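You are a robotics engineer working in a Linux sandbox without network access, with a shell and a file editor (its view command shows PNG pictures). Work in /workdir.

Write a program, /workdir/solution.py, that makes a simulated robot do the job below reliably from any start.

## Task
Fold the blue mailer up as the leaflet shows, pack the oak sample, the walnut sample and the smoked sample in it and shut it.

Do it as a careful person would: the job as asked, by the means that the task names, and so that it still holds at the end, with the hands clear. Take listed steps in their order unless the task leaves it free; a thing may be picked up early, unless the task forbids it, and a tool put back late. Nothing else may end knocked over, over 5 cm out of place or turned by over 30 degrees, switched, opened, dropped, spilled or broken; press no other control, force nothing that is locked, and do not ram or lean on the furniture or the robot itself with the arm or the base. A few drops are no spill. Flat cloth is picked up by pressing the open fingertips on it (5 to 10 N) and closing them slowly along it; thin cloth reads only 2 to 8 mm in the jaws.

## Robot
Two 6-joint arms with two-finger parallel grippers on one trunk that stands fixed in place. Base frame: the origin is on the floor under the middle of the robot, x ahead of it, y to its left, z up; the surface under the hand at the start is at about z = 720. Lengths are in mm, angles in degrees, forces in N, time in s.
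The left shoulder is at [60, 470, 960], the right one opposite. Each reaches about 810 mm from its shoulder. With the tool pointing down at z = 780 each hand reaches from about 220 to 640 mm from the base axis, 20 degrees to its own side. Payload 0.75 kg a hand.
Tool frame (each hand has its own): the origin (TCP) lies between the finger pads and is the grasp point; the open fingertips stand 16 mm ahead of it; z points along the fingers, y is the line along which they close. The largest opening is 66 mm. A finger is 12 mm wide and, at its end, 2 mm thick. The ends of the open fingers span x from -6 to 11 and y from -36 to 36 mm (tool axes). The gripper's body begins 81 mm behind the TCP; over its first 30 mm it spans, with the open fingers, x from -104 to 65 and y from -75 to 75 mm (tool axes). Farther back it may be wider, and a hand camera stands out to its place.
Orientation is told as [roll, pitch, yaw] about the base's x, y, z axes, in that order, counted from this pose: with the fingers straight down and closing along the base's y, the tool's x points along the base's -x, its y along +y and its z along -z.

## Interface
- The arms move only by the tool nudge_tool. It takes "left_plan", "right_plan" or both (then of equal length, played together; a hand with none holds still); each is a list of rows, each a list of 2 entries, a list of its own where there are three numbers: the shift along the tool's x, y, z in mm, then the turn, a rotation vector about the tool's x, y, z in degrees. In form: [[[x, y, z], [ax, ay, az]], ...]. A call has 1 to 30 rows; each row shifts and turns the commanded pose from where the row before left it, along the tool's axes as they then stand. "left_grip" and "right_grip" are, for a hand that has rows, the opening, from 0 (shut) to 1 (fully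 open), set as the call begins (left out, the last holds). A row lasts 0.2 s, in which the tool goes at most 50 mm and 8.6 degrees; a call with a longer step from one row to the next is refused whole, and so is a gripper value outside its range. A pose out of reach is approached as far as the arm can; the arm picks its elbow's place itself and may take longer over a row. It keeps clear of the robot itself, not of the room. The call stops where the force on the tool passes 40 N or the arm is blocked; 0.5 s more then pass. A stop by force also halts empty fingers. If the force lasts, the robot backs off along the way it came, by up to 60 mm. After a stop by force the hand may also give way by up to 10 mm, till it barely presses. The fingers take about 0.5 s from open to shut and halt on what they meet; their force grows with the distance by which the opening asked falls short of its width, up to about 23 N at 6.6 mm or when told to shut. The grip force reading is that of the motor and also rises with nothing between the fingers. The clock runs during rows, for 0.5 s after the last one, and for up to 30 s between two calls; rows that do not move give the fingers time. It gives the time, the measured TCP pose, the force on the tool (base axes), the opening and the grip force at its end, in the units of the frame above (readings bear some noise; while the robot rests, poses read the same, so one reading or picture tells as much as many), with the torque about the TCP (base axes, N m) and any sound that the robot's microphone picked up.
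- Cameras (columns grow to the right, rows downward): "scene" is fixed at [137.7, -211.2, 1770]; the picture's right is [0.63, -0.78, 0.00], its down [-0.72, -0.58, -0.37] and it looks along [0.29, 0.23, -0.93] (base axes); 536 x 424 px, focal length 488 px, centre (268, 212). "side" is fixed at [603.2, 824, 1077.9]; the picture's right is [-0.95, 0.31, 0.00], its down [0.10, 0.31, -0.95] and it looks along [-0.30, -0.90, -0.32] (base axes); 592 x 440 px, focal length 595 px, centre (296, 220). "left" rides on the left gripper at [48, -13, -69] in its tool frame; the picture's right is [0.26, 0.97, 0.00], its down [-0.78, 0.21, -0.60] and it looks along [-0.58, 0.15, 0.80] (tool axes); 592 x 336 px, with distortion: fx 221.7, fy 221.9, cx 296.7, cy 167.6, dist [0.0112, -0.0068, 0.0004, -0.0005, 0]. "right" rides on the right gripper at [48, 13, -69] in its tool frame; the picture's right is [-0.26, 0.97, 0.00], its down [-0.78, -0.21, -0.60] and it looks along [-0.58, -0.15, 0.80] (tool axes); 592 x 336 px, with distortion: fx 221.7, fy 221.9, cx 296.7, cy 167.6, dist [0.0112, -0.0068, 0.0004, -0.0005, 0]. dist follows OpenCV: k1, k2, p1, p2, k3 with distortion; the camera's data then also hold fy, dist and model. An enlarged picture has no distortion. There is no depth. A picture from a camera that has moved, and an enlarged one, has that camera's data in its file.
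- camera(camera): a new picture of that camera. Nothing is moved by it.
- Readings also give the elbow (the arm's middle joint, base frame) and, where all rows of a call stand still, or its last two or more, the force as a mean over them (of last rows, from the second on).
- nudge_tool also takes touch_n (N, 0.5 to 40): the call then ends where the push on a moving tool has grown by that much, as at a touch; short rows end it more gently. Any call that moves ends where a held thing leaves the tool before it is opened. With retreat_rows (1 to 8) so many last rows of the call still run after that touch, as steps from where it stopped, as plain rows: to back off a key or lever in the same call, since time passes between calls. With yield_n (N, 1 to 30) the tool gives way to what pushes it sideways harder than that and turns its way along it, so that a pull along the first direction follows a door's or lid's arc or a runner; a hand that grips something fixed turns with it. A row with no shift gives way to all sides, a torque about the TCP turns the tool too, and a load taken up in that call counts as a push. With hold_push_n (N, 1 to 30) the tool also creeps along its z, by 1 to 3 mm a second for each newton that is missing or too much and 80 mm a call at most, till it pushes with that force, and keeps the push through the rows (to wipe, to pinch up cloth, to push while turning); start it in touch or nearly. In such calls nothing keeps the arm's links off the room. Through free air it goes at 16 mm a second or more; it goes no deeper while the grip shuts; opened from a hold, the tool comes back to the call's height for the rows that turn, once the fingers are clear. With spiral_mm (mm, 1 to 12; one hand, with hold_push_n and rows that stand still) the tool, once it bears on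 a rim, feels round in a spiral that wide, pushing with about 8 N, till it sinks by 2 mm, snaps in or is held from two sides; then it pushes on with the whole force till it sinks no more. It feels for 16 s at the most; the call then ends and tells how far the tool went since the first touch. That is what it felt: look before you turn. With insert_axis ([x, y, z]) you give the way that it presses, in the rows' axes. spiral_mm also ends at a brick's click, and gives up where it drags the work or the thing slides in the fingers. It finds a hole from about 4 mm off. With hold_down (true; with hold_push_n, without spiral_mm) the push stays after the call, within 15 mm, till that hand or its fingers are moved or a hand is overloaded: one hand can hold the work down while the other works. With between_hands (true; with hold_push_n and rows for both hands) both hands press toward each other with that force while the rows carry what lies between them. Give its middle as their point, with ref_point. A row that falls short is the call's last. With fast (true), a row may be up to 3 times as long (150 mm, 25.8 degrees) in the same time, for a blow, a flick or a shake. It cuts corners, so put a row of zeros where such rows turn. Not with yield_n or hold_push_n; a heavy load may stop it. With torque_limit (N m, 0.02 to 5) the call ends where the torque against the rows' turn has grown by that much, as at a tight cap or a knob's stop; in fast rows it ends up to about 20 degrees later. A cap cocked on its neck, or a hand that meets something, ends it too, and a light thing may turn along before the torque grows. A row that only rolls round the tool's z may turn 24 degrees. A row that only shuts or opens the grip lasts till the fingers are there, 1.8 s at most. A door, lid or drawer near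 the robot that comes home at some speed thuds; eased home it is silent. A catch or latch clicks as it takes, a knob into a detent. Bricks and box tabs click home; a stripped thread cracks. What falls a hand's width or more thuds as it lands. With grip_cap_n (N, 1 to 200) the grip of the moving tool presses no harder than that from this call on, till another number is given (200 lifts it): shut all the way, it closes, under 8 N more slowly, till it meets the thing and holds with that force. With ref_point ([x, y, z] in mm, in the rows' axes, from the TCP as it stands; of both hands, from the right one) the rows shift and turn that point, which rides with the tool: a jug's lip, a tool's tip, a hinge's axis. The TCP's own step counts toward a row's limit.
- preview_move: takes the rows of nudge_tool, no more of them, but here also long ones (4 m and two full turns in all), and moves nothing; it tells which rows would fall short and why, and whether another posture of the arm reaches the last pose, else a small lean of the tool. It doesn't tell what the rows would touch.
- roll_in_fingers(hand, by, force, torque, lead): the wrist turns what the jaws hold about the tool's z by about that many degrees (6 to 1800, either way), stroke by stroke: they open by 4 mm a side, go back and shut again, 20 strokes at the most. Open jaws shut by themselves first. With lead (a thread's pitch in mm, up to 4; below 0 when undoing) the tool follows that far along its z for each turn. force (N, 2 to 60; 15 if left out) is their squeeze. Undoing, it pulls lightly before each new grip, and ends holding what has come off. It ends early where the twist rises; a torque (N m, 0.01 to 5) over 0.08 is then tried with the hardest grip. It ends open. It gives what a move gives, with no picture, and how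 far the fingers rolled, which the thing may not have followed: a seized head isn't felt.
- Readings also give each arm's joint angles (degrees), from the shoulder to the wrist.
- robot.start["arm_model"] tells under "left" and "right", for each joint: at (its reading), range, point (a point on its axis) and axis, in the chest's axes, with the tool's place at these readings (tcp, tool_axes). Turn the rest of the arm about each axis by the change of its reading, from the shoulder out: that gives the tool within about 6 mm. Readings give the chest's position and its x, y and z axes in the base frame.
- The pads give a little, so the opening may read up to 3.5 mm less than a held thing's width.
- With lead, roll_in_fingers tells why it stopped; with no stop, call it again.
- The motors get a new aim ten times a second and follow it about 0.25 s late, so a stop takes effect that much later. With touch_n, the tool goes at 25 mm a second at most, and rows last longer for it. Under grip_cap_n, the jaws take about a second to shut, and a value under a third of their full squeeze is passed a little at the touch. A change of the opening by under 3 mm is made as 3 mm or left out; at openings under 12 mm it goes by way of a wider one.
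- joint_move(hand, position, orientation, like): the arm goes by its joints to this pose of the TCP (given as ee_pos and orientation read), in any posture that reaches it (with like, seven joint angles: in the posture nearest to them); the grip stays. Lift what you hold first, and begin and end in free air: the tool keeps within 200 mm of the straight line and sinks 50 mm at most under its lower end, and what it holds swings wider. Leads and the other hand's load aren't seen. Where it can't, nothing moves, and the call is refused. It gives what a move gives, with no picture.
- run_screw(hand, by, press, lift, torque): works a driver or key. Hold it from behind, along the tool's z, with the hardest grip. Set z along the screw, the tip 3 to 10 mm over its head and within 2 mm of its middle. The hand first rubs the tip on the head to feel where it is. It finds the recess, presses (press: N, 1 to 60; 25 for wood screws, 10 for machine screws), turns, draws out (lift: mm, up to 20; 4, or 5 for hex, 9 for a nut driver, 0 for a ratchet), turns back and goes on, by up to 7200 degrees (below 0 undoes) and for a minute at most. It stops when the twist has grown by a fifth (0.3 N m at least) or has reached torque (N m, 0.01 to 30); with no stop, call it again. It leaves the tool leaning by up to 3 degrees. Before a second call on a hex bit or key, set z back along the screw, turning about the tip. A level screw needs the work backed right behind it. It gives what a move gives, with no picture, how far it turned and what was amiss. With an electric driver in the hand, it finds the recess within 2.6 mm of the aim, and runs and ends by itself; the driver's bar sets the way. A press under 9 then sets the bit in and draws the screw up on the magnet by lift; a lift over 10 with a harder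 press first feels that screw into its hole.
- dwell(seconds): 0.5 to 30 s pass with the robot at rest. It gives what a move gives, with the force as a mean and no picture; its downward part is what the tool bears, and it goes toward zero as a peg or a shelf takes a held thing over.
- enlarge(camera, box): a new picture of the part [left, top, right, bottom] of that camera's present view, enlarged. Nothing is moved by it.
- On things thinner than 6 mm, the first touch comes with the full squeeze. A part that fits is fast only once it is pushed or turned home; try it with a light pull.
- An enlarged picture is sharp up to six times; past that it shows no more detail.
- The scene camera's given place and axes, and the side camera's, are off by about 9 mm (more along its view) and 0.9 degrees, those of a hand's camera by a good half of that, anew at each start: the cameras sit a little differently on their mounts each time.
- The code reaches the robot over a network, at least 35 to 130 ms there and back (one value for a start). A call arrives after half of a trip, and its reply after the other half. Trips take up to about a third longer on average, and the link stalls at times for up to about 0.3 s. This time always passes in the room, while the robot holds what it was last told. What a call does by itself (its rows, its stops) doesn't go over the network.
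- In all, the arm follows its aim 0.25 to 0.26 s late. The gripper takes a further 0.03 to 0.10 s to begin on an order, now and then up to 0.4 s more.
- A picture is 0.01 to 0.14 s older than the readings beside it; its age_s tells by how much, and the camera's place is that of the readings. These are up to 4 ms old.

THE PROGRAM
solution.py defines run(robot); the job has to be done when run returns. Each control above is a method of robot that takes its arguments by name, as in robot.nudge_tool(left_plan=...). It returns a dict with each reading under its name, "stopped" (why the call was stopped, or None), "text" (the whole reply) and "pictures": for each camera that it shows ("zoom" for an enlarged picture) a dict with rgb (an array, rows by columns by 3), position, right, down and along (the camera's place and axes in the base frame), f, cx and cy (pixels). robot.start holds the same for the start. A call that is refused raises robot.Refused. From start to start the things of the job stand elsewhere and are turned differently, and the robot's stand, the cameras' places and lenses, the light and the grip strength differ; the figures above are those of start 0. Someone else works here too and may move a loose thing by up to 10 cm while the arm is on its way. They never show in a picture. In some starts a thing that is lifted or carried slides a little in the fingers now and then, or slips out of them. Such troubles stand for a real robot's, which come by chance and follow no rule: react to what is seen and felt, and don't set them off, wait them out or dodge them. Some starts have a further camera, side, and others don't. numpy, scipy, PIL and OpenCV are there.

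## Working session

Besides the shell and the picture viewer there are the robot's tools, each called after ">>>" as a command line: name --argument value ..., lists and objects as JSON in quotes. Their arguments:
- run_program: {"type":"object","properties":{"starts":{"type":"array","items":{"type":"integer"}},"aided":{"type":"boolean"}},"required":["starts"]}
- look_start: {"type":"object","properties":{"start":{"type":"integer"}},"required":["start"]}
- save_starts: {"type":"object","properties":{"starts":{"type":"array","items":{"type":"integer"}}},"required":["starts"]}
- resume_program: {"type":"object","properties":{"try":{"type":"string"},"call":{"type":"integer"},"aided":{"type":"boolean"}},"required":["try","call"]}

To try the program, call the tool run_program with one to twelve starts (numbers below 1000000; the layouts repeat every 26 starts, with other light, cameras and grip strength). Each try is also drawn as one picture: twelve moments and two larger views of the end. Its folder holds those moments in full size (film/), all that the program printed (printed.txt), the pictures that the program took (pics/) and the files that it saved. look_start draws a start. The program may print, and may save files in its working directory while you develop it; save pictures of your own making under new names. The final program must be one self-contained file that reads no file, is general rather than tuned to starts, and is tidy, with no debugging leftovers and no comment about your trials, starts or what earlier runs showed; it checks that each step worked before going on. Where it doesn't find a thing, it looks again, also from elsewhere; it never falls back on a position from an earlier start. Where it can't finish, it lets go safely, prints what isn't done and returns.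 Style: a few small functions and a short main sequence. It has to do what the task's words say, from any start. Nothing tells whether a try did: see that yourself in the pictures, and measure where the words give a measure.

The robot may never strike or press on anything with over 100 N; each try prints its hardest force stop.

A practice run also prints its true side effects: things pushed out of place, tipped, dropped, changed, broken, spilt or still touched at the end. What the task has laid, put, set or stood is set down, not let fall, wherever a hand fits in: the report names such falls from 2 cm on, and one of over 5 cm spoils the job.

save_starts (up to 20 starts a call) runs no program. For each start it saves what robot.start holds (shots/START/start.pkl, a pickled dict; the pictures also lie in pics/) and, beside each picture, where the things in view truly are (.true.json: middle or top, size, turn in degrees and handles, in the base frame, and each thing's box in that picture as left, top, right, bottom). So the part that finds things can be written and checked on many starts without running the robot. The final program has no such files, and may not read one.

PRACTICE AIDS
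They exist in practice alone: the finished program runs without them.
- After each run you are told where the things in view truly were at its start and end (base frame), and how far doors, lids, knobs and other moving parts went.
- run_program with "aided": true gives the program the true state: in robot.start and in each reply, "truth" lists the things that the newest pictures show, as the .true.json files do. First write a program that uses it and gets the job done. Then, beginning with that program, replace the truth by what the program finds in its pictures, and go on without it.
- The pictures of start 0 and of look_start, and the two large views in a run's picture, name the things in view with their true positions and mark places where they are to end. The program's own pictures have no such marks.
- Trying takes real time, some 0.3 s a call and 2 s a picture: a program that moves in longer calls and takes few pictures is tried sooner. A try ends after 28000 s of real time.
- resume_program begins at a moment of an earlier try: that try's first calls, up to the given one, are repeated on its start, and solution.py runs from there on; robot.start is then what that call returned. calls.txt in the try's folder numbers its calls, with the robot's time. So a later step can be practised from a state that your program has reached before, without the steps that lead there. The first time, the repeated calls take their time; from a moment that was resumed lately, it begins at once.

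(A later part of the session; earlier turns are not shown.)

```bash
cd /workdir; cat src/h_folding.py
```

```text
# ---------------------------------------------------------------- holding the mailer

def hold_down(hand, spot, force, width):
    """Press the card on the table with the fingertips."""
    hand.fly(shift(spot, z=90), width)
    hand.go(shift(spot, z=9), 30)
    hand.settle()
    hand.go(spot, 3)
    hand.press((0, 0, -force))


def let_up(hand):
    hand.press(STILL)
    hand.go(shift(hand.at(), z=6), 6)
    hand.back_off(30, 100)
    hand.home()


def stands_at(mailer, station):
    distance, angle = gap(mailer.place, station)
    return distance < 10 and angle < 2.5


def drag(hands, station, spot):
    """Drag the blank to a station, with a fingertip of each hand on it."""
    def tips(place, height=0.0):
        return {hand.name: pose(hand.placed(aimed((*spot, 5.5 + height)), place)[:3, 3],
                                hand.placed(aimed(STILL, 25), BENCH)[:3, :3]) for hand in hands}

    rig, start, down = hands[0].rig, hands[0].eyes.mailer.place, np.array([0, 0, -5.0])
    marks = [tips(between(start, station, share)) for share in np.linspace(0, 1, 9)]
    paths = {name: np.array([mark[name] for mark in marks]) for name in HANDS}
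    leads = {name: [down + 3 * unit(step) for step in np.diff(path[:, :3, 3], axis=0)] for name, path in paths.items()}
    rig.travel(tips(start, 70), dict.fromkeys(HANDS, 0))
    rig.move(tips(start, 8))
    rig.settle(*HANDS, within=2)
    rig.move(marks[0], 3)
    rig.move({name: path[[0, *range(9), -1, -1]] for name, path in paths.items()}, 8,
             pushes={name: [down, lead[0], *lead, lead[-1], down] for name, lead in leads.items()})
    rig.move({name: [path[-1], shift(path[-1], z=70)] for name, path in paths.items()}, 15,
             pushes=dict.fromkeys(HANDS, STILL))
    hands[0].eyes.mailer.place = station
    both_fly(hands, HOME)


def slide(left, right, station):
    """Slide the blank to a station, with the fingertips as far apart as the robot's stand lets them be."""
    eyes = left.eyes
    right.look()
    for _ in range(5):
        if not stands_at(eyes.mailer, station):
            spots = [(u, v) for u, v in ((170, 10), (130, 25), (110, 75), (100, 150))
                     if carry(eyes.mailer.place, [(u, v, 0), (-u, v, 0)])[:, 0].min() > 285]
            drag((left, right), station, (spots + [(100, 165)])[0])
            right.look()
    if not stands_at(eyes.mailer, station):
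        raise Trouble("the blank does not slide to its place")


def pinch_wall(hand, way_in, width, force):
    """Take the front wall between the fingers, bring the box to the bench and press it down there."""
    hand.fly(way_in[0], width)
    hand.go(way_in[1:-1])
    hand.settle()
    hand.go(way_in[-1], 8)
    hand.grip(0, 5)
    if not stands_at(hand.eyes.mailer, BENCH):
        hand.eyes.mailer.place = BENCH
        hand.go(way_in[-1], 6)
    hand.press((0, 0, -force))


def unpinch_wall(hand, way_in):
    hand.press(STILL)
    hand.grip(24, 3)
    hand.go(way_in[-2::-1])
    hand.home()


UPRIGHT_PINCH = [aimed((150, -60, 130), 18, 0, -180), aimed((56, -51.5, 90), 18, 0, -180),
                 aimed((46, -51.5, 36), 18, 0, -180)]
LEANING_PINCH = [aimed(spot, 37) for spot in ((176, -61.5, 99), (76, -51.5, 89), (59, -51.5, 75), (46, -51.5, 49))]


def hold_front(hand):
    pinch_wall(hand, UPRIGHT_PINCH, 40, 10)
    hand.folds["front"] = 90.0
    hand.other.look()


def release_front(hand):
    unpinch_wall(hand, UPRIGHT_PINCH)


# ---------------------------------------------------------------- the front and back walls

def catch_edge(hand, panel, point, out, twist, tilt, push, lift):
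    """Give a crease its first set: the edge sticks to a finger that pushes against it, and is lifted.

    The finger ends just over the table under the edge. Gives the point of the edge that it took.
    """
    def at(spot, angle=0):
        return finger(swung(panel, spot, angle), out, twist, 10, tilt, OPENING)

    outward, edge, top = heading(out), np.array([*point, 0.0]), 40
    hand.fly(at(edge + 7 * outward + (0, 0, 70)), OPENING)
    hand.go(at(edge + 7 * outward + (0, 0, 7)))
    hand.settle()
    hand.go(at(edge + 7 * outward), 3)
    hand.press((0, 0, -4))
    edge[2] = np.clip((hand.at() - at(edge))[2, 3], -4, 4)
    hand.go(at(edge), 1, (0, 0, -2) - push * outward)

    def grab(angle):
        force = (0, 0, lift * min(angle / 10, 1)) - push * outward
        return swung(panel, edge + force, angle) - swung(panel, edge, angle)

    hand.sweep(partial(at, edge), 0, top, 4, grab, 7)
    hand.sweep(partial(at, edge), top, 15, 5, lambda angle: -0.8 * push * outward * (angle - 15) / (top - 15))
    hand.go([at(edge + 14 * outward, 15), at(edge + 14 * outward + (0, 0, 1.8))], 5)
    hand.go(at(edge - 5 * outward + (0, 0, 1.8)), 4)
    return edge


def arc_push(side, force):
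    """The push that folds the front (side -1) or the back (side 1) wall, which grows downward past upright."""
    return lambda angle: (0, -side * force * sin(angle), force * cos(angle) - np.interp(angle, (130, 152), (0, 6)))


def lift_back(hand, failures):
    edge = catch_edge(hand, "back", (92, 200.8), 71, -19, 20, 4 + failures % 3, 1.2 + 0.3 * (failures % 3))

    def under(angle):
        deeper = min(angle, 60) / 6
        return finger(swung("back", edge + (deeper - 2, -7 - deeper, 0), angle), 71, -19, 10, 20 + angle / 10, OPENING)

    hand.sweep(under, 1, 92, 10, arc_push(1, 1.6))
    hand.wait()
    hand.sweep(under, 92, 35)
    hand.go([shift(under(35), 70, 0, 10), shift(under(35), 100, -100, 40)])


def lift_front(hand, failures):
    edge = catch_edge(hand, "front", (28 + 3 * failures, -112.8), -90, 0, 24, 8 + failures % 2, 3.5)

    def under(angle):
        deeper = min(angle, 60) / 6
        return finger(swung("front", edge + (1.5 * deeper, 5 + deeper, -1), angle), -90, 0, 10, 24 + deeper, OPENING)

    hand.sweep(under, 2, 105, 10, arc_push(-1, 3))
    hand.wait()
    hand.sweep(under, 105, 45)
    hand.go(shift(under(45), 30, -4, 70))


def crease_front(hand, failures):
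    """Fold the front wall far over, so that it springs back to upright."""
    def behind(angle):
        return finger(swung("front", (25, -98.8, -0.7), angle), -90, 0, 10, 15, 40)

    start, top = min(hand.folds["front"] - 30, 55), 152 + 2 * failures
    entry = shift(behind(start), y=-8)
    hand.fly(shift(entry, 20, 0, 70), 40)
    hand.go([shift(entry, z=45), entry], 15)
    hand.sweep(behind, start, 128, 10, arc_push(-1, 3))
    hand.sweep(behind, 128, top, 0.8, arc_push(-1, 3), 6)
    hand.wait(6)
    hand.sweep(behind, top, 66)
    hand.go(shift(behind(66), 30, 0, 70))


def behind_back(angle, across=95, radius=128, lean=10, width=0):
    """A finger behind the back wall or what hangs on it, by default the wing."""
    return finger(swung("back", (across, 51.5 + radius, -1), angle), 90, 0, lean,
                  np.interp(across, (70, 95), (10, 25)), width)


def push_back(hand, start, top, width=0):
    """Get a finger behind the wing and fold the back wall with it."""
    behind = partial(behind_back, width=width)
    hand.fly(shift(behind(start), x=80), width)
    hand.go(behind(start), 10)
    hand.sweep(behind, start, top, 12, arc_push(1, 1.5))


def leave_back(hand, top, end, width=0):
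    behind = partial(behind_back, width=width)
    hand.sweep(behind, top, end, 12)
    hand.go(shift(behind(end), x=80))


def crease_back(hand, failures):
    """Fold the back wall far over, so that it springs back to upright."""
    if hand.folds["back"] < 68:
        push_back(hand, hand.folds["back"] - 10, 130, 50)
        hand.wait(3)
        leave_back(hand, 130, 58, 50)
    top, push, low = 153 + 2 * failures, arc_push(1, 3), partial(behind_back, across=62, radius=48, lean=25)
    push_back(hand, 55, 130)
    hand.go([behind_back(132, 70, 110, 20), low(132)], 8, [arc_push(1, 1.5)(130), push(130)])
    hand.sweep(low, 132, top, 0.8, push, 6)
    hand.insist(push(top), 14)
    hand.wait(6)
    hand.go([low(132), behind_back(130, 70, 110, 20), behind_back(130)], 8, STILL)
    leave_back(hand, 130, 70)


def right_back(hand, failures):
    """Stand the back wall up again, as far as its ears let it go."""
    push_back(hand, min(hand.folds["back"] - 16, 62), 98)
    hand.wait(2 + 3 * failures)
    leave_back(hand, 98, 70)


def raise_back(left, right):
    slide(left, right, NEAR)
    hold_down(left, aimed((0, -20, 5), 30), 12, 60)
    right.look()
    right.fold(lift_back, {"back": 45}, 28, 6)
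    let_up(left)


def raise_front(left, right):
    slide(left, right, FAR)
    hold_down(left, aimed((10, 26, 5.5), 36), 16, 36)
    right.look()
    right.fold(lift_front, {"front": 58}, 40, 6)
    let_up(left)


def crease_walls(left, right):
    hold_down(left, aimed((185, 0, 5), 30), 14, 60)
    right.look()
    right.fold(crease_front, {"front": 90, "left front ear": -20, "right front ear": -20}, 84)
    let_up(left)
    slide(left, right, BENCH)
    hold_down(left, aimed((185, 0, 5), 30), 14, 60)
    right.look()
    right.fold(crease_back, {"back": 88, "left back ear": -15, "right back ear": -15}, 83)
    let_up(left)


# ---------------------------------------------------------------- ears and side walls

def swing_flap(hand, pose_at, push_at, start, top, most):
    """Fold an ear or a wing far in with the shut fingers, so that it springs back to square."""
    hand.fly(shift(pose_at(start), 100, 0, 50), 0)
    hand.go([shift(pose_at(start), 55, 0, 10), pose_at(start)], 15)
    hand.sweep(pose_at, start, top, 6, push_at)
    hand.insist(push_at(top), most)
    hand.wait()
    hand.sweep(pose_at, top, 70)
    hand.go(shift(pose_at(70), 80, 0, 15), 15)


def fold_ear(hand, wall):
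    ear, side = f"right {wall} ear", 1 if wall == "back" else -1

    def behind(angle):
        twist = np.interp(angle, (-30, 60, 150), (5, -22, -30)) if side > 0 else np.interp(angle, (0, 150), (-10, 2))
        return aimed(carry(hand.frame(ear, {ear: angle}), (117, side * 67.5, -5)), 48, twist, twist)

    def swing_ear(hand, failures):
        top = (153 if side > 0 else 158) + 3 * failures
        swing_flap(hand, behind, lambda angle: 1.5 * hand.frame(ear, {ear: angle})[:3, 2], -50, top, 3 + failures)

    hand.fold(swing_ear, {f"{hand.name} {wall} ear": 88, wall: hand.folds[wall]}, 80)


def fold_ears(left, right):
    for hand in (right, left):
        hand.other.look()
        hold_front(hand.other)
        fold_ear(hand, "back")
        fold_ear(hand, "front")
        if hand is right:
            release_front(left)


def raise_side(hand, failures):
    """While the other hand lifts the mailer a little, get a finger under the side flap, and stand the flap up."""
    def under(angle, off=-2):
        lean, depth = np.interp(angle, (0, 90), (35, 25)), np.interp(angle, (0, 30, 70), (9, 10, 20))
        spot = swung("right outer", (215, -12, 0), angle) + (off - depth * sin(lean), 0, -depth * cos(lean))
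        return finger(spot, 0, -90, lean, 0, OPENING)

    holder, held = hand.other, hand.other.arm.aim()
    hand.fly(shift(under(5, 18), z=80), OPENING)
    holder.press(STILL)
    hand.rig.move({holder.name: shift(held, z=20 + 4 * failures)}, 4)
    hand.go(shift(under(5, 18), z=8))
    hand.settle()
    hand.go([under(5, 18), under(5)], 4)
    hand.go(under(9), 4, (-1, 0, 1))
    hand.rig.move({holder.name: held}, 4)
    holder.press((0, 0, -10))
    hand.sweep(under, 9, 90, 10, lambda angle: (-1.5, 0, 1.2 * cos(angle)))
    hand.wait(2)
    hand.sweep(lambda angle: under(angle, 0), 90, 42)
    hand.go([shift(under(42, 0), 30, 0, 20), aimed((240, -20, 150), 5)])


def astride(across, height, width, lean=0):
    """The open hand over a side wall, with its inner finger's tip at a point."""
    return finger((across, -6, height), 180, 90, -lean, -12, width)


def roll_side(hand):
    """Push the side wall upright and roll its inner half over the ears, till the hand is astride the wall."""
    def rolled(angle):
        return astride(85 - 38 * sin(angle) + 4 * cos(angle), 63 + 38 * cos(angle) + 4 * sin(angle), 60, 12)

    hand.fly(astride(215, 150, 60, 5), 60)
    hand.go(astride(210, 60, 60, 12))
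    hand.go([astride(*spot, 60, 12) for spot in ((165, 78), (140, 95), (110, 105), (94, 103))], 8, (-1, 0, 0))
    hand.go([rolled(angle) for angle in (15, 30, 45, 60, 75)], 6, (-1.5, 0, -2))
    release_front(hand.other)
    hand.go([rolled(90), astride(43, 48, 60, 8), astride(42, 35, 60)], 4, (0, 0, -2))


def latch_side(hand):
    """Squeeze the two halves of the wall together and slide down them, till the tab is in its slot."""
    for width, height in ((48, 33), (38, 24), (30, 17)):
        hand.go(astride(90 - width, height, width), 4, (0, 0, -3), width)
    for depth in (13, 10, 8, 8):
        hand.go(astride(64, depth, 26), 4, (0, 0, -4), 26)
        hand.insist((0, 0, -1), 14)
        hand.press(STILL)
        hand.go(astride(85, depth, 0), 3, width=0)
        hand.grip(0, 3)
        hand.grip(0, grip_cap_n=7)
        hand.go(astride(85, 4, 0), 1, (0, 0, -8))
        hand.press(STILL)
        hand.grip(26, 1, grip_cap_n=200)
        if "click" in hand.rig.heard:
            break
    hand.go(astride(52, 14, 62), 8, width=62)
    hand.go([astride(45, 30, 62), astride(40, 90, 62)], 10)
    hand.go(astride(190, 120, 62), 30)


def close_side(hand):
    roll_side(hand)
    latch_side(hand)


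def fold_side(hand):
    """With the other hand on the front wall, make one side wall; that hand ends clear."""
    outer, top, inner = (f"{hand.name} {panel}" for panel in ("outer", "top", "inner"))
    for _ in range(3):
        hand.fold(right_back, {"back": 87}, 83)
        hand.fold(raise_side, {outer: 48}, 25)
        hand.rig.heard = ""
        hand.attempt(close_side)
        if hand.other.arm.width < 10:
            release_front(hand.other)
        if "click" in hand.rig.heard:
            hand.eyes.lock({outer: 90, top: 88, inner: 92, "front": 89.5,
                            f"{hand.name} front ear": 90, f"{hand.name} back ear": 90})
            hand.look({"back": 89}, 8)
            return
        hand.look({outer: 60, top: 55, inner: 55}, 40)
        hold_front(hand.other)
    raise Trouble(f"the {hand.name} wall's tab does not catch")


def fold_sides(left, right):
    fold_side(left)
    hold_front(left)
    fold_side(right)


# ---------------------------------------------------------------- the lid

def bend_tuck(hand, failures):
    """Take the tuck flap by its end from the side and roll it over."""
    def pinched(angle):
        return hand.frame("tuck", {"tuck": angle}) @ pose((54, 248, 1.5), [(0, 0, -1), (1, 0, 0), (0, -1, 0)])

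    start, top = hand.folds["tuck"], 140 + 4 * failures
    hand.fly(aimed((260, 0, 190), 15))
    hand.fly(shift(pinched(start), 110, 0, 30), 44)
    hand.go([shift(pinched(start), 70, 0, 8), pinched(start)], 15)
    hand.settle()
    hand.grip(0, 5)
    hand.sweep(pinched, start, top)
    hand.wait()
    hand.sweep(pinched, top, 72)
    hand.grip(20)
    hand.go([shift(pinched(72), 40), shift(pinched(72), 130, 0, 30)], 15)
    hand.fly(aimed((260, 0, 170), 25))


def swing_wing(hand, failures):
    def frame(angle):
        give = np.interp(angle, (-20, 10, 55, 90, 130), (0, 11, 11, 4, -3))
        return hand.frame("right wing", {"right wing": angle, "lid": hand.folds["lid"] + give})

    def behind(angle):
        twist = np.interp(angle, (-30, 60, 150), (15, 0, -20))
        return aimed(carry(frame(angle), (np.interp(angle, (40, 110), (120, 115)), 159.4, -5)), 65, twist, twist)

    swing_flap(hand, behind, lambda angle: np.interp(angle, (-20, 10), (0, 3)) * frame(angle)[:3, 2], -40,
               153 + 3 * failures, 8)


def bend_flaps(left, right):
    right.look()
    right.fold(bend_tuck, {"tuck": 65, "lid": 0}, 52)
    for hand in (right, left):
        pinch_wall(hand.other, LEANING_PINCH, 26, 8)
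        hand.look()
        hand.fold(swing_wing, {f"{hand.name} wing": 90, "lid": 0}, 84)
        unpinch_wall(hand.other, LEANING_PINCH)
        hand.look()


def crease_lid(hand, failures):
    """Push the lid over, with the tuck flap still outside, so that it stays half shut."""
    def behind(angle):
        return finger(carry(hand.frame("lid", {"lid": angle}), (20, 192, -2)), 90, 0,
                      np.interp(angle, (0, 60), (12, 0)), np.interp(angle, (0, 80), (25, 18)))

    start, top = hand.folds["lid"] - 14, 76 + 4 * failures
    hand.fly(aimed((200, 80, 170), 25), 0)
    hand.go(behind(start))
    hand.sweep(behind, start, top, 5, lambda angle: (0, -2 * cos(angle), -2 * sin(angle) - 1), 6)
    hand.wait()
    hand.sweep(behind, top, 30, 6)
    hand.go([shift(behind(30), 10, 10, 40), aimed((200, 40, 190), 20)])


def round_corner(hand, lid, tuck, width=None, lean=0):
    """The hand over the corner between lid and tuck flap, with a fingertip on each, and the opening for that.

    With a width given, only the finger on the lid keeps to its place.
    """
    folds = {"lid": lid, "tuck": tuck}
    front = carry(hand.frame("tuck", folds), (22, 212 + np.interp(tuck, (65, 122), (36, 27)), 0))
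    rear = carry(hand.frame("lid", folds), (22, 190, 0))
    if width is not None:
        return finger(rear, 90, 0, -lean, 18, width), width
    _, along, up = rear - front
    return finger(front, -90, 0, np.degrees(np.arctan2(up, along)), 18, np.hypot(up, along)), np.hypot(up, along)


def tuck_in(hand, failures):
    """Squeeze the tuck flap under the lid, lead it in behind the front wall and press the lid home."""
    lid, tuck, tight = hand.folds["lid"], hand.folds["tuck"], 132
    start, width = round_corner(hand, lid, tuck - 4)
    hand.fly(aimed((200, 0, 190), 20), width)
    hand.go([shift(start, z=50), shift(start, z=8)])
    hand.settle()
    hand.go(start, 3)
    for share in (0.25, 0.5, 0.75, 1):
        squeezed, width = round_corner(hand, lid + (43 - 3 * failures - lid) * min(2 * share, 1),
                                       tuck + (tight - tuck) * share)
        hand.go(squeezed, 3, width=width)
        hand.grip(width, 1)
    hand.go([round_corner(hand, angle, tight)[0] for angle in (50, 57, 64)], 3)
    for angle, width in ((66, 38), (70, 50)):
        hand.go(round_corner(hand, angle, 100, width, np.interp(angle, (64, 90), (30, 5)))[0], 3, width=width)
    path = [round_corner(hand, angle, 100, 50, np.interp(angle, (64, 90), (30, 5)))[0] for angle in (75, 82, 90)]
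    hand.go(path, 3, (0, 0, -3))
    hand.press((0, 0, -10))
    hand.wait()
    hand.press(STILL)
    hand.go(shift(path[-1], z=20), 2)
    hand.go([shift(path[-1], z=90), aimed((200, 0, 170), 15)])


def shut_lid(left, right):
    wall_top = finger((86, -12, 63.5), 0, 90, 40)
    left.fly(shift(wall_top, 90, 0, 50), 0)
    left.go(shift(wall_top, 6, 0, 10))
    left.settle()
    left.go([shift(wall_top, z=4), wall_top], 3)
    left.press((0, 0, -18))
    right.look()
    right.fold(crease_lid, {"lid": 45, "tuck": right.folds["tuck"]}, 33)
    right.fold(tuck_in, {"lid": 90, "tuck": 88}, 85)
    left.back_off(60, 110)
    left.home()
    right.look({"lid": 90})
    if right.folds["lid"] < 85:
        raise Trouble("the lid has come open again")
```

```bash
cd /workdir; cat src/g_samples.py; cat dev/hook.py; cat dev/show.py; cat dev/lk.py
```

```text
# ---------------------------------------------------------------- handling the samples

SURVEYS = [aimed((270, -60, 240), 15, -90, -90), aimed((140, 0, 220), 15, 180, -175), aimed((420, 0, 240), 15)]
BERTHS = [(-25, 1), (25, 1), (0, 2)]                    # in the box: how far to the right, and in which layer
CARRYING = 100                                          # the fingertips' height on the way


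def survey(hands, woods):
    """Look over the table till the named samples are seen. Gives their tops and the views."""
    eyes, views = hands[0].eyes, []
    for viewpoint in SURVEYS:
        both_fly(hands, viewpoint)
        views += [eyes.view(camera) for camera in ("scene", *HANDS)]
        tops = find_samples(views, woods)
        if len(tops) == len(woods):
            both_fly(hands, HOME)
            return tops, views
    raise Trouble(f"the {' and the '.join(wood for wood in woods if wood not in tops)} sample cannot be seen")


def grasp(tilt=18, roll=0):
    """The fingertips' pose on a sample, from its top: across it, with the hand leaning away from its camera."""
    return pose((-2, 0, 4.5 + 20 * sin(abs(roll)) - SAMPLE[2]), turn((roll, 0, 0))) @ aimed((0, 0, 0), tilt, 180)


def within_reach(hand, tip):
    """Whether a hand can come down to a pose without meeting the mailer or the robot's stand."""
    if not all(hand.arm.reaches(shift(tip, z=height)) for height in (0, CARRYING)):
        return False
    body = carry(tip, np.vstack([fill(hull)[::5] for hull in hand_hulls(OPENING)[2:]]))
    card = np.vstack([fill(corners)[::3] for corners in hand.eyes.mailer.corners()])
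    return body[:, 0].min() > BEAM[:, 0].max() + 12 and cKDTree(card).query(body)[0].min() > 16


def choose_grasp(hands, top, slants=((18, 0),)):
    """A hand, the sample's top as that hand is to take it, and the grasp; or None if it is out of reach.

    The hand rather leans toward the robot than toward what stands round the work.
    """
    ways = sorted((top, top @ flat_pose(0, 0, 180, 0)), key=lambda way: -way[:2, 0] @ way[:2, 3])
    for slant in slants:
        for hand in sorted(hands, key=lambda hand: HANDS[hand.name] * top[1, 3]):
            for way in ways:
                if HANDS[hand.name] * top[1, 3] < 60 and within_reach(hand, way @ grasp(*slant)):
                    return hand, way, grasp(*slant)
    return None


ANY_SLANT = [(tilt, roll) for roll in (0, 7, -7, 13, -13) for tilt in (18, 30, 5, 42)]


def check_hold(hand):
    if not 33 < hand.arm.width < 44:
        raise Trouble("the sample is not in the fingers")


def pick(hand, top, grip):
    """Look at a sample from close by, take it and lift it."""
    rig, name = hand.rig, hand.name
    rig.travel({name: shift(top @ grip, z=CARRYING)}, {name: OPENING})
    rig.move({name: shift(top @ grip, z=60)})
    seen = measure_sample(hand.eyes.view(name), top, 25)
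    if seen is None or abs(wrap(yaw_of(seen) - yaw_of(top), 180)) > 15:
        raise Trouble("the sample is no longer where it was")
    tip = flat_pose(*seen[:2, 3], yaw_of(top) + wrap(yaw_of(seen) - yaw_of(top), 180), top[2, 3]) @ grip
    rig.move({name: shift(tip, z=22)})
    hand.settle()
    rig.move({name: tip}, 6)
    hand.grip(0, 5)
    check_hold(hand)
    rig.move({name: shift(tip, z=CARRYING)}, 15)
    check_hold(hand)


def set_down(hand, tip):
    """Lower the sample from the carrying height till it rests, and let it go."""
    rig, name = hand.rig, hand.name
    over = pose((*tip[:2, 3], TABLE + CARRYING), tip[:3, :3])
    rig.move({name: over}, 25)
    check_hold(hand)
    rig.move({name: shift(tip, z=20)}, 12)
    hand.settle()
    check_hold(hand)
    rig.move({name: shift(tip, z=-1.5)}, 4)
    hand.grip(SAMPLE[1] + 7)
    rig.move({name: over}, 12)


def kept_free(place, grid):
    """For each point of a grid, how far it lies outside the room that the blank takes on its way and at work."""
    step, room = grid[0, 1, 0] - grid[0, 0, 0], []
    for start, end, margin in ((place, NEAR, 20), (NEAR, FAR, 40)):
        free = np.ones(grid.shape[:2], np.uint8)
        for share in np.linspace(0, 1, 12):
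            for corners in Mailer(between(start, end, share)).corners():
                cv2.fillPoly(free, [np.round((corners - grid[0, 0])[:, :2] / step).astype(np.int32)], 0)
        room.append(ndimage.distance_transform_edt(free) * step - margin)
    return np.min(room, axis=0)


class Ground:
    """A map of the table that tells where a sample is in the way and where one can be set aside."""

    def __init__(self, views, place):
        self.grid = level_grid((430, 0, TABLE), 600, 2.5)
        self.bare, self.free = bare_room(views, self.grid), kept_free(place, self.grid)

    def least(self, values, points):
        columns, rows = ((points - self.grid[0, 0])[:, :2] / 2.5).round().astype(int).clip(0, len(self.grid) - 1).T
        return values[rows, columns].min()

    def in_the_way(self, top, margin=0):
        return self.least(self.free, carry(top, block((-42, 0, 42), (-20, 20), (0,)))) < margin

    def spot(self, hand, top, grip):
        """The nearest bare place out of the way where this hand can put the sample and take it again."""
        side = -HANDS[hand.name]
        spots = [flat_pose(x, side * y, side * yaw, top[2, 3]) for x in range(290, 561, 15)
                 for y in range(160, 441, 15) for yaw in (0, 25, -25, 50)]
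        fingers = block((-42, -20, 0, 20, 42), (-20, 0, 20), (0,)), block((-10, 10), (-38, 38), (0,))
        for spot in sorted(spots, key=lambda spot: gap(spot, top)[0] + abs(spot[1, 3]) + abs(yaw_of(spot))):
            if (not self.in_the_way(spot, 8) and self.least(self.bare, carry(spot, np.vstack(fingers))) > 14
                    and within_reach(hand, spot @ grip) and within_reach(hand, spot @ grasp())):
                return spot
        raise Trouble("there is no room to set a sample aside")


def set_aside(hand, top, grip, ground):
    spot = ground.spot(hand, top, grip)
    pick(hand, top, grip)
    hand.rig.travel({hand.name: shift(spot @ grip, z=CARRYING)})
    set_down(hand, spot @ grip)
    hand.home()


def shift_sample(hands, wood, top, ground):
    choice = choose_grasp(hands, top, ANY_SLANT)
    if choice is None:
        raise Trouble(f"the {wood} sample is out of reach")
    choice[0].attempt(set_aside, *choice[1:], ground)


def clear_the_bench(left, right):
    """Set aside the samples that lie where the blank is to be worked."""
    for _ in range(8):
        left.look()
        tops, views = survey((left, right), list(WOODS))
        ground = Ground(views, left.eyes.mailer.place)
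        in_the_way = [wood for wood, top in tops.items() if ground.in_the_way(top)]
        if not in_the_way:
            return
        shift_sample((left, right), in_the_way[0], tops[in_the_way[0]], ground)
    raise Trouble("the samples stay in the way")


def berth(hand, wood):
    """Where a sample's top is to be in the box."""
    across, layer = BERTHS[list(WOODS).index(wood)]
    return hand.eyes.mailer.place @ flat_pose(across, 2.5, 90, CARD + layer * SAMPLE[2])


def stow(hand, top, grip, wood):
    """Carry a sample into the box."""
    pick(hand, top, grip)
    hand.rig.travel({hand.name: hand.eyes.mailer.place @ flat_pose(290 * HANDS[hand.name], -10, 90, CARRYING + 12)
                     @ grip})
    check_hold(hand)
    set_down(hand, berth(hand, wood) @ grip)


def is_packed(hand, wood):
    """Whether the hand, over the box, sees the sample in its place there."""
    hand.grip(OPENING, 2)
    seen = measure_sample(hand.eyes.view(hand.name), berth(hand, wood), 12)
    hand.go(shift(hand.at(), x=260 - hand.at()[0, 3]), 30)
    return seen is not None and abs(wrap(yaw_of(seen) - yaw_of(berth(hand, wood)), 180)) < 12


def pack(left, right, wood):
    for _ in range(6):
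        tops, views = survey((left, right), list(WOODS)[list(WOODS).index(wood):])
        choice = choose_grasp((left, right), tops[wood])
        if choice is None:
            shift_sample((left, right), wood, tops[wood], Ground(views, BENCH))
            continue
        hand, top, grip = choice
        hand.look()
        if hand.attempt(stow, top, grip, wood) and is_packed(hand, wood):
            return
    raise Trouble(f"the {wood} sample does not get into the box")


# ---- dev hooks
import pickle, os, time, traceback, builtins, gzip
from PIL import Image as _Image
_out=open('log.txt','w'); _n=[0]; _S={}
def say(*a):
    with np.printoptions(precision=1,suppress=True,linewidth=200): builtins.print(*a,file=_out,flush=True)
def print(*a,**k):
    builtins.print(*a,**k); say('PRINT',*a)
def _short(n): return ''.join(w[0] for w in n.split()) if ' ' in n else n
class Spy:
    def __init__(s,r): s._r=r; s.start=r.start; s.Refused=r.Refused; s.truth={}; s.when={}; s.calls=0; s.clock=0; s.fmax=0; s.note(r.start)
    def note(s,r):
        s.clock=r.get('clock',s.clock)
        if r.get('pictures') and r.get('truth') is not None:
            for t in r['truth']: s.truth[t['name']]=t; s.when[t['name']]=s.clock
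    def __getattr__(s,k):
        def f(**kw):
            r=getattr(s._r,k)(**kw); s.calls+=1; s.note(r)
            t=[l for l in r.get('text','').split('\n') if l and not l.startswith(('stops so far','left_','right_','chest','clock','left joints','right joints'))]
            if t and k not in('camera','enlarge'): say('   #%d'%s.calls,*[x[:160] for x in t])
            return r
        return f
    def folds(s): return {n[12:]:t['now'] for n,t in s.truth.items() if 'now' in t and n.startswith('blue mailer')}
def overlay(view,mailer=None,reach=4):
    im=view.rgb.astype(np.uint8).copy()
    cs,_=cv2.findContours(view.hidden,cv2.RETR_LIST,cv2.CHAIN_APPROX_NONE); cv2.drawContours(im,cs,-1,(255,0,255),1)
    if mailer is not None:
        e=Edges(view,mailer,reach); P=view.pixels(e.points(mailer.frames()))
        for p,sh,fo in zip(P,e.shown,e.found):
            if sh: cv2.circle(im,tuple(int(x) for x in p*16),14,(0,255,0) if fo else (255,0,0),-1,cv2.LINE_AA,4)
    return im
def keep(im,tag):
    _n[0]+=1; _Image.fromarray(im).save('v%03d_%s.jpg'%(_n[0],tag.replace(' ','_')),quality=90)
def snap(tag,half=170,cams=('side',),at=(0,0,50)):
    rig=_S['eyes'].rig; mailer=_S['eyes'].mailer
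    for cam in cams:
        if cam in HANDS: keep(rig.picture(cam)['rgb'],tag); continue
        if cam not in _S['start']['pictures']: cam='scene'
        p=_S['start']['pictures'][cam]
        v=View(p,camera_pose(p)); P=carry(mailer.place,at); q=v.pixels(P); H,W=p['rgb'].shape[:2]
        h=min(half*p['f']/np.linalg.norm(P-p['position']),H/2); w=h*W/H; x=np.clip(q[0],w,W-w); y=np.clip(q[1],h,H-h)
        keep(rig.picture(cam,[x-w,y-h,x+w,y+h])['rgb'],'%d_%s'%(rig.robot.calls,tag))
    say('#%d snap'%rig.robot.calls,tag,_truth())
def _truth():
    spy=_S['spy']; t=spy.truth.get('blue mailer')
    if not t: return ''
    return 'T(%.0f,%.0f,%.1f tilt %.0f) '%(*t['centre'][:2],t['yaw'],t['tilt'])+' '.join('%s=%.0f'%(_short(n[12:]),x['now']) for n,x in sorted(spy.truth.items()) if 'now' in x and n.startswith('blue mailer') and abs(x['now'])>2 and spy.clock-spy.when[n]<1.5)
def _pack(v): return dict(v.__dict__,rgb=v.rgb.astype(np.uint8),blue=None)
def _unpack(d):
    v=View.__new__(View); v.__dict__.update(d); v.rgb=v.rgb.astype(np.float32); v.blue=300*(v.rgb[...,2]-v.rgb[...,0])/(v.rgb[...,2]+v.rgb[...,0]+40); return v
def checkpoint(tag=''):
    e=_S['eyes']; spy=_S['spy']
    st=dict(arms={n:a.__dict__ for n,a in e.rig.arms.items()},eyes={k:v for k,v in e.__dict__.items() if k not in('rig','mailer','scene')},scene=_pack(e.scene),mailer=e.mailer.__dict__,calls=spy.calls,origin=_S['origin'],step=_S.get('step'))
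    pickle.dump(st,open('ck_%d.pkl'%spy.calls,'wb'))
_follow=Eyes.follow
def _follow2(self,views,guess,loose,distance):
    spy=_S['spy']; t0=time.process_time(); ok=_follow(self,views,guess,loose,distance); dt=time.process_time()-t0; m=_S['fit']
    pickle.dump(dict(views=[_pack(v) for v in views],guess=guess.__dict__,loose=loose,distance=distance,fit=m.__dict__,truth={n:t for n,t in spy.truth.items() if spy.clock-spy.when[n]<25},ok=ok),open('look_%d.pkl'%spy.calls,'wb'))
    ims=[overlay(v,m) for v in (views[0],views[1])]; h=340; keep(np.hstack([cv2.resize(i,(i.shape[1]*h//i.shape[0],h),interpolation=cv2.INTER_AREA) for i in ims]),'%d_look'%spy.calls)
    say('#%d t%.0f look %s E(%.0f,%.0f,%.1f)'%(spy.calls,spy.clock,'ok' if ok else 'FAIL',*m.place[:2,3],yaw_of(m.place)),' '.join('%s=%.0f'%(_short(n),a) for n,a in m.folds.items() if abs(a)>2),'| %d/%d %.1fs'%(*tally(views,m),dt),*['%s %d/%d'%(_short(n),*tally(views,m,hanging_on(n,loose))) for n in loose])
    if spy.truth: say('          ',_truth())
    if ok: checkpoint()
    return ok
Eyes.follow=_follow2
_fit=fit_mailer
def fit_mailer(*a,**k): _S['fit']=_fit(*a,**k); return _S['fit']
_attempt=Hand.attempt
def _attempt2(self,action,*a):
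    say('#%d t%.0f %s %s'%(_S['spy'].calls,_S['spy'].clock,self.name,action.__name__),*[x for x in a if isinstance(x,(int,str))]); return _attempt(self,action,*a)
Hand.attempt=_attempt2
_wait=Hand.wait
def _wait2(self,seconds=5):
    _wait(self,seconds); say('      hold err',(self.at()-self.mirrored(inverse(self.eyes.mailer.place)@self.arm.aim()))[:3,3],'F',self.arm.force)
    if SNAP: snap('hold')
Hand.wait=_wait2
_fs=find_samples
def find_samples(views,woods):
    spy=_S['spy']; t0=time.process_time(); r=_fs(views,woods)
    pickle.dump(dict(views=[_pack(v) for v in views],woods=woods,truth=spy.truth),open('survey_%d.pkl'%spy.calls,'wb'))
    say('#%d samples %.1fs'%(spy.calls,time.process_time()-t0),*['%s(%.0f,%.0f,%.0f)'%(w,*t[:2,3],yaw_of(t)) for w,t in r.items()],'T',*['%s(%.0f,%.0f,%.0f)'%(w,*spy.truth[w+' sample']['centre'][:2],spy.truth[w+' sample']['yaw']) for w in WOODS if w+' sample' in spy.truth]); return r
_ms=measure_sample
def measure_sample(view,top,distance):
    spy=_S['spy']; r=_ms(view,top,distance); im=overlay(view)
    if r is not None: cv2.polylines(im,[view.pixels(carry(r,[(-42,-20,0),(42,-20,0),(42,20,0),(-42,20,0)])).astype(np.int32)],True,(0,255,0),1)
    keep(im,'%d_sample'%spy.calls); pickle.dump(dict(view=_pack(view),top=top,distance=distance,truth=spy.truth),open('measure_%d.pkl'%spy.calls,'wb'))
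    say('#%d measure'%spy.calls,None if r is None else np.r_[r[:3,3],yaw_of(r)],'guess',np.r_[top[:3,3],yaw_of(top)],*['T%s'%np.r_[t['centre'],t['yaw']].round(1).tolist() for n,t in spy.truth.items() if n.endswith('sample') and np.linalg.norm(t['centre']-top[:3,3])<35]); return r
_sight=Eyes.sight
def _sight2(self,name):
    ok=_sight(self,name); say('   #%d sight'%_S['spy'].calls,name,ok,*([self.calibrate(),self.rig.arms[name].offset] if not ok or sum(s[0]==name for s in self.sightings)==9 else [])) if not ok or sum(s[0]==name for s in self.sightings)==9 else 0; return ok
Eyes.sight=_sight2
_ff=Eyes.find_fingertips
def _ff2(self,name):
    m=self.rig.arms[name].mount; ok=_ff(self,name); say('   #%d tips'%_S['spy'].calls,name,ok,(self.rig.arms[name].mount-m)[:3,3]); return ok
Eyes.find_fingertips=_ff2
def _stepper(name,f,k):
    def g(l,r):
        _S['step']=k; say('== #%d t%.0f real %.0f step %d %s'%(_S['spy'].calls,_S['spy'].clock,time.time()-_S['t0'],k,name)); checkpoint(); f(l,r)
    return g
STEPS=[(n,_stepper(n,f,k)) for k,(n,f) in enumerate(STEPS)]
SNAP=False; RESUME=None; FIRST=None; UPTO=None; NEXT=None
_run=run; _Eyes=Eyes
def run(robot):
    global Eyes,STEPS
    spy=_S['spy']=Spy(robot); _S['t0']=time.time(); first=0
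    if RESUME:
        import glob
        d=glob.glob('/workdir/runs/%03d_start%s'%(RESUME[0],RESUME[2] if len(RESUME)>2 else '*'))[0]; st=pickle.load(open(d+'/ck_%d.pkl'%RESUME[1],'rb')); _S['origin']=st['origin']
        spy.start=pickle.load(open(glob.glob('/workdir/runs/*/start_%s.pkl'%st['origin'])[0],'rb')); spy.calls=st['calls']; first=st['step'] if NEXT is None else NEXT; _S['step']=st['step']
    else:
        _S['origin']='%d'%(time.time()*1000); pickle.dump(dict(robot.start),open('start_%s.pkl'%_S['origin'],'wb'))
    _S['start']=spy.start
    def make(rig):
        e=_S['eyes']=_Eyes(rig)
        if RESUME:
            for n,a in rig.arms.items(): a.__dict__.update(st['arms'][n])
            e.__dict__.update(st['eyes']); e.scene=_unpack(st['scene']); e.mailer=Mailer(st['mailer']['place'],st['mailer']['folds'])
        return e
    Eyes=make; STEPS=([('dev',FIRST)] if FIRST else [])+STEPS[first:UPTO]
    try: _run(spy)
    except Exception: say(traceback.format_exc()); raise
    say('== end #%d t%.0f real %.0f'%(spy.calls,spy.clock,time.time()-_S['t0']))
# usage: show.py run cols width [indices or slices]
import sys; sys.path.insert(0,'/workdir/dev')
from an import *
d=rundir(sys.argv[1]); fs=sorted(glob.glob(d+'/v*.jpg'))
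sel=[]
for a in sys.argv[4:]:
    if ':' in a: sel+=fs[slice(*[int(x) if x else None for x in a.split(':')])]
    elif a.lstrip('-').isdigit(): sel.append(fs[int(a)])
    else: sel+=[f for f in fs if a in f.split('/')[-1]]
sel=sel or fs
if not sel: sys.exit("no pictures")
mont([np.array(Image.open(f)) for f in sel],int(sys.argv[2]),int(sys.argv[3]),labels=[str(fs.index(f))+' '+f.split('/')[-1][5:-4] for f in sel])
# offline access to look dumps with the current src
import sys,glob,pickle,numpy as np,cv2,os,time
from PIL import Image
src=''.join(open(f).read() for f in sorted(glob.glob('/workdir/src/*.py')))
exec(compile(src,'src','exec'),globals())
np.set_printoptions(precision=1,suppress=True,linewidth=200)
def _unpack(d):
    v=View.__new__(View); v.__dict__.update(d); v.rgb=v.rgb.astype(np.float32); v.blue=300*(v.rgb[...,2]-v.rgb[...,0])/(v.rgb[...,2]+v.rgb[...,0]+40); return v
def rd(run,start='*'): return glob.glob('/workdir/runs/%03d_start%s'%(run,start))[0]
def load(run,call,start='*'):
    d=pickle.load(open(rd(run,start)+'/look_%d.pkl'%call,'rb')); d['views']=[_unpack(v) for v in d['views']]
    for k in('guess','fit'): d[k]=Mailer(d[k]['place'],d[k]['folds'])
    return d
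def overlay(view,mailer=None,reach=4,names=None):
    im=view.rgb.astype(np.uint8).copy()
    cs,_=cv2.findContours(view.hidden,cv2.RETR_LIST,cv2.CHAIN_APPROX_NONE); cv2.drawContours(im,cs,-1,(255,0,255),1)
    if mailer is not None:
        e=Edges(view,mailer,reach,names or PANELS); P=view.pixels(e.points(mailer.frames()))
        for p,sh,fo in zip(P,e.shown,e.found):
            if sh: cv2.circle(im,tuple(int(x) for x in p*16),14,(0,255,0) if fo else (255,0,0),-1,cv2.LINE_AA,4)
    return im
def mont(ims,cols=3,w=None,out='/workdir/dev/a.png',labels=None):
    w=w or ims[0].shape[1]; h=max(int(i.shape[0]*w/i.shape[1]) for i in ims); T=[]
    for k,i in enumerate(ims):
        t=np.zeros((h,w,3),np.uint8); r=cv2.resize(i,(w,int(i.shape[0]*w/i.shape[1])),interpolation=cv2.INTER_AREA); t[:len(r)]=r
        cv2.putText(t,str(labels[k] if labels else k),(4,18),0,.55,(255,0,0),2); T.append(t)
    while len(T)%cols: T.append(T[0]*0)
    Image.fromarray(np.vstack([np.hstack(T[i:i+cols]) for i in range(0,len(T),cols)])).save(out)
def short(n): return ''.join(w[0] for w in n.split()) if ' ' in n else n
def fmt(m): return '(%.0f,%.0f,%.1f) '%(*m.place[:2,3],yaw_of(m.place))+' '.join('%s=%.0f'%(short(n),a) for n,a in m.folds.items() if abs(a)>2)
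class FakeRobot:
    class Refused(Exception): pass
def restore(run,start,call):
    st=pickle.load(open(rd(run,start)+'/ck_%d.pkl'%call,'rb')); r=FakeRobot(); r.start=pickle.load(open(glob.glob('/workdir/runs/*/start_%s.pkl'%st['origin'])[0],'rb'))
    e=Eyes(Rig(r))
    for n,a in e.rig.arms.items(): a.__dict__.update(st['arms'][n])
    e.__dict__.update(st['eyes']); e.scene=_unpack(st['scene']); e.mailer=Mailer(st['mailer']['place'],st['mailer']['folds'])
    l,r=Hand('left',e),Hand('right',e); l.other,r.other=r,l
    return l,r
```

```bash
cd /workdir; cat runs/053_start27/log.txt | cut -c1-220 | grep -v "hold err" | head -150
```

```text
== #0 t0 real 0 step 0 finding the blank
   #8 tips left True [-2.8  6.3 -2.6]
   #28 sight left True [0.7 0.7 0.1 0.3 0.4 0.7 0.4 0.4 0.6] [-0.2 -0.4  0.1  4.3  1.7 -0.5]
   #35 tips right True [ 1.6 -5.   4.1]
   #52 sight right True [0.6 0.7 0.2 0.3 0.5 0.7 0.5 0.5 0.6 1.1 0.5 0.6 0.9 0.9 2.1 0.6 1.3 1.6] [-1.3 -0.4  0.1  4.5 -0.2 -0.8]
== #56 t146 real 67 step 1 making room
#59 t149 look ok E(320,-19,-106.5) front=2 back=2 tuck=-3 lw=-3 rfe=4 rbe=3 ro=3 | 594/623 0.6s
           T(321,-21,-107.0 tilt 0) 
#64 samples 1.0s oak(635,222,30) walnut(522,220,75) smoked(575,-425,90) T oak(636,219,31) walnut(521,218,79) smoked(570,-425,93)
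== #66 t167 real 78 step 2 raising the back wall
#68 t167 look ok E(320,-19,-106.4) tuck=-3 rfe=3 | 585/635 0.5s
           T(321,-21,-107.0 tilt 0) 
#79 t186 look ok E(318,-6,-93.0) back=2 lid=-2 tuck=-4 lfe=4 lbe=3 li=2 rfe=4 rw=-3 | 569/595 0.5s
           T(318,-8,-93.0 tilt 0) 
#89 t204 look ok E(312,-9,-90.4) tuck=-4 lfe=3 rw=-2 | 571/593 0.5s
           T(313,-11,-91.0 tilt 0) 
#99 t218 look ok E(312,-10,-90.3) tuck=-4 | 438/451 0.5s
           T(313,-12,-91.0 tilt 0) 
#99 t218 right lift_back 0
#115 snap hold T(312,-12,-91.0 tilt 0) bw=85 lid=8 rlw=11
#120 t271 look ok E(311,-10,-90.7) back=43 lid=2 | 415/458 1.2s back 259/297
           T(312,-12,-91.0 tilt 0) bw=43
== #125 t283 real 142 step 3 raising the front wall
#127 t283 look ok E(312,-12,-90.7) back=42 lid=2 tuck=4 lfe=3 lbe=2 rw=2 | 560/601 0.6s
           T(313,-13,-91.0 tilt 0) 
#140 t305 look ok E(394,-1,-90.5) back=39 tuck=5 lfe=2 | 593/652 0.5s
           T(395,-3,-91.0 tilt 0) 
#150 t319 look ok E(395,-1,-90.6) back=38 lid=3 tuck=5 lfe=2 | 458/481 0.5s
           T(396,-4,-91.0 tilt 0) bw=39
#150 t319 right lift_front 0
   #159 stopped in row 9 (left hand): the force on the tool passed its limit at 40 N (the readings are from after the stop); the commanded pose is now the measured one
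PRINT lift front: stopped in row 9 (left hand): the force on the tool passed its limit at 40 N (the readings are from after the stop); the commanded pose is now the measured one
#168 t350 look ok E(396,2,-88.9) back=38 lid=4 tuck=5 lfe=2 | 465/483 0.7s front 174/180
           T(396,-1,-89.0 tilt 0) bw=39
#168 t350 right lift_front 1
#184 snap hold T(399,1,-87.0 tilt 0) bw=39
#189 t391 look ok E(399,4,-86.1) back=37 lid=4 tuck=6 lfe=2 | 461/485 0.7s front 173/180
           T(399,1,-87.0 tilt 0) bw=39
#189 t391 right lift_front 2
#206 snap hold T(400,1,-85.0 tilt 0) bw=39
#211 t433 look ok E(399,4,-84.9) back=37 lid=5 tuck=5 lfe=2 | 453/484 0.6s front 174/180
           T(400,1,-85.0 tilt 0) bw=39
#211 t433 right lift_front 3
#226 snap hold T(404,1,-82.0 tilt 0) bw=40 fw=88
#231 t472 look ok E(404,4,-81.1) front=49 back=37 lid=5 tuck=5 | 437/458 0.7s front 159/163
           T(404,1,-82.0 tilt 0) bw=40 fw=49
== #236 t485 real 252 step 4 creasing them
#247 t496 look ok E(401,0,-81.1) front=49 back=38 lid=3 tuck=7 lbe=3 ro=-2 | 506/548 0.5s
           T(401,-3,-82.0 tilt 0) bw=40 fw=49
#247 t496 right crease_front 0
#253 snap hold T(411,-1,-79.0 tilt 0) bw=40 fw=144 lfe=-17 rfe=-17
#258 t529 look ok E(411,2,-78.5) front=83 back=40 tuck=8 lfe=-2 rfe=-5 rw=3 ro=-3 | 572/618 0.8s front 144/148 lfe 39/40 rfe 47/57
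           T(411,-1,-79.0 tilt 0) bw=39 fw=85 lfe=-4 rfe=-4
#258 t529 right crease_front 1
#264 snap hold T(411,-1,-79.0 tilt 0) bw=39 fw=162 lfe=-74 rfe=-74
#269 t563 look ok E(412,2,-78.4) front=94 back=40 tuck=8 lfe=-37 rfe=-40 rw=3 ro=-3 rt=2 ri=2 | 574/624 0.7s front 126/131 lfe 42/47 rfe 46/52
           T(411,-1,-79.0 tilt 0) bw=39 fw=96 lfe=-39 rfe=-39
#276 t573 look ok E(412,2,-78.2) front=94 back=40 tuck=9 lfe=-37 rfe=-40 rw=4 ro=-5 rt=3 ri=3 | 627/707 0.5s
           T(412,-1,-79.0 tilt 0) lfe=-39 rfe=-39
#289 t595 look ok E(381,-6,-86.7) front=94 back=40 tuck=8 lfe=-37 rfe=-39 rw=5 ro=-4 rt=2 ri=3 | 620/717 0.5s
           T(381,-9,-87.0 tilt 0) lfe=-39 rfe=-39
#299 t612 look ok E(374,-5,-90.1) front=94 back=40 tuck=9 lfe=-37 li=2 rfe=-39 rw=6 ro=-4 rt=2 ri=2 | 645/723 0.5s
           T(374,-8,-91.0 tilt 0) lfe=-39 rfe=-39
#310 t624 look ok E(375,-6,-90.1) front=94 back=40 tuck=9 lfe=-38 li=3 rfe=-39 rw=5 ro=-4 ri=2 | 569/640 0.6s
           T(375,-9,-91.0 tilt 0) fw=95 lfe=-39
#310 t624 right crease_back 0
#315 snap hold T(374,-10,-91.0 tilt 0) lfe=-39 lid=4 rfe=-39 rlw=5
#327 snap hold T(374,-10,-91.0 tilt 0) bw=160 fw=80 lbe=-69 lid=-16 rbe=-69 rfe=-39
#333 t687 look ok E(370,-8,-91.5) front=84 back=96 lid=-2 tuck=5 lfe=-40 lbe=-34 li=2 rfe=-40 rbe=-35 rw=3 | 442/648 2.6s back 145/170 lbe 4/6 rbe 33/39
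           T(370,-10,-92.0 tilt 0) bw=96 lbe=-36 lfe=-39
== #338 t699 real 372 step 5 folding the ears in
#340 t699 look ok E(370,-9,-91.5) front=79 back=96 tuck=2 lfe=-39 lbe=-33 rfe=-38 rbe=-36 | 613/760 1.0s
           T(370,-10,-92.0 tilt 0) rbe=-36 rfe=-39
#353 t720 look ok E(374,-9,-91.7) front=87 back=94 tuck=2 lfe=-39 lbe=-33 li=2 rfe=-38 rbe=-34 rw=2 | 454/515 0.5s
           T(374,-12,-92.0 tilt 0) bw=94 fw=88 lbe=-36 lfe=-39 rfe=-39
#353 t720 right swing_ear 0
#360 snap hold T(369,-14,-95.0 tilt 0) bw=90 fw=89 lfe=-39 rbe=-36 rfe=-39
#366 t756 look ok E(369,-11,-94.4) front=88 back=90 tuck=2 lfe=-39 lbe=-33 li=3 rfe=-39 rbe=-34 rw=2 | 467/528 1.1s rbe 30/39 back 163/194
           T(369,-13,-95.0 tilt 0) bw=90 fw=89 lbe=-36 lfe=-39 rfe=-39
#366 t756 right swing_ear 1
#372 snap hold T(366,-15,-96.0 tilt 0) bw=90 fw=89 lfe=-39 rbe=-36 rfe=-39
#378 t792 look ok E(366,-12,-95.6) front=89 back=90 lfe=-39 lbe=-33 li=3 rfe=-40 rbe=-34 rw=2 ro=2 rt=-2 | 460/530 1.1s rbe 27/39 back 169/201
           T(366,-15,-96.0 tilt 0) bw=90 fw=89 lbe=-36 lfe=-39 rfe=-39
#378 t792 right swing_ear 2
#383 snap hold T(366,-15,-96.0 tilt 0) bw=89 fw=89 lfe=-39 rbe=-36 rfe=-39
#389 t827 look ok E(366,-12,-95.3) front=88 back=89 lfe=-39 lbe=-33 li=3 rfe=-39 rbe=-34 rw=2 ro=3 rt=-2 ri=-2 | 473/535 1.1s rbe 30/40 back 173/203
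           T(366,-14,-96.0 tilt 0) bw=89 fw=89 lbe=-36 lfe=-39 rfe=-39
#389 t827 right swing_ear 3
#394 snap hold T(366,-14,-96.0 tilt 0) bw=89 fw=89 lfe=-39 rbe=-36 rfe=-39
#400 t863 look ok E(365,-12,-95.0) front=89 back=89 tuck=2 lfe=-39 lbe=-33 li=2 rfe=-39 rbe=-34 rw=2 ro=3 rt=-3 ri=-2 | 478/546 1.1s rbe 32/40 back 180/212
           T(366,-14,-95.0 tilt 0) bw=89 fw=89 lbe=-35 lfe=-39 rfe=-39
PRINT Stopped, because the right back ear rests at -34 degrees. Not done: folding the ears in; making the side walls; packing the oak sample; packing the walnut sample; packing the smoked sample; bending the tuck flap an
== end #412 t887 real 484
```

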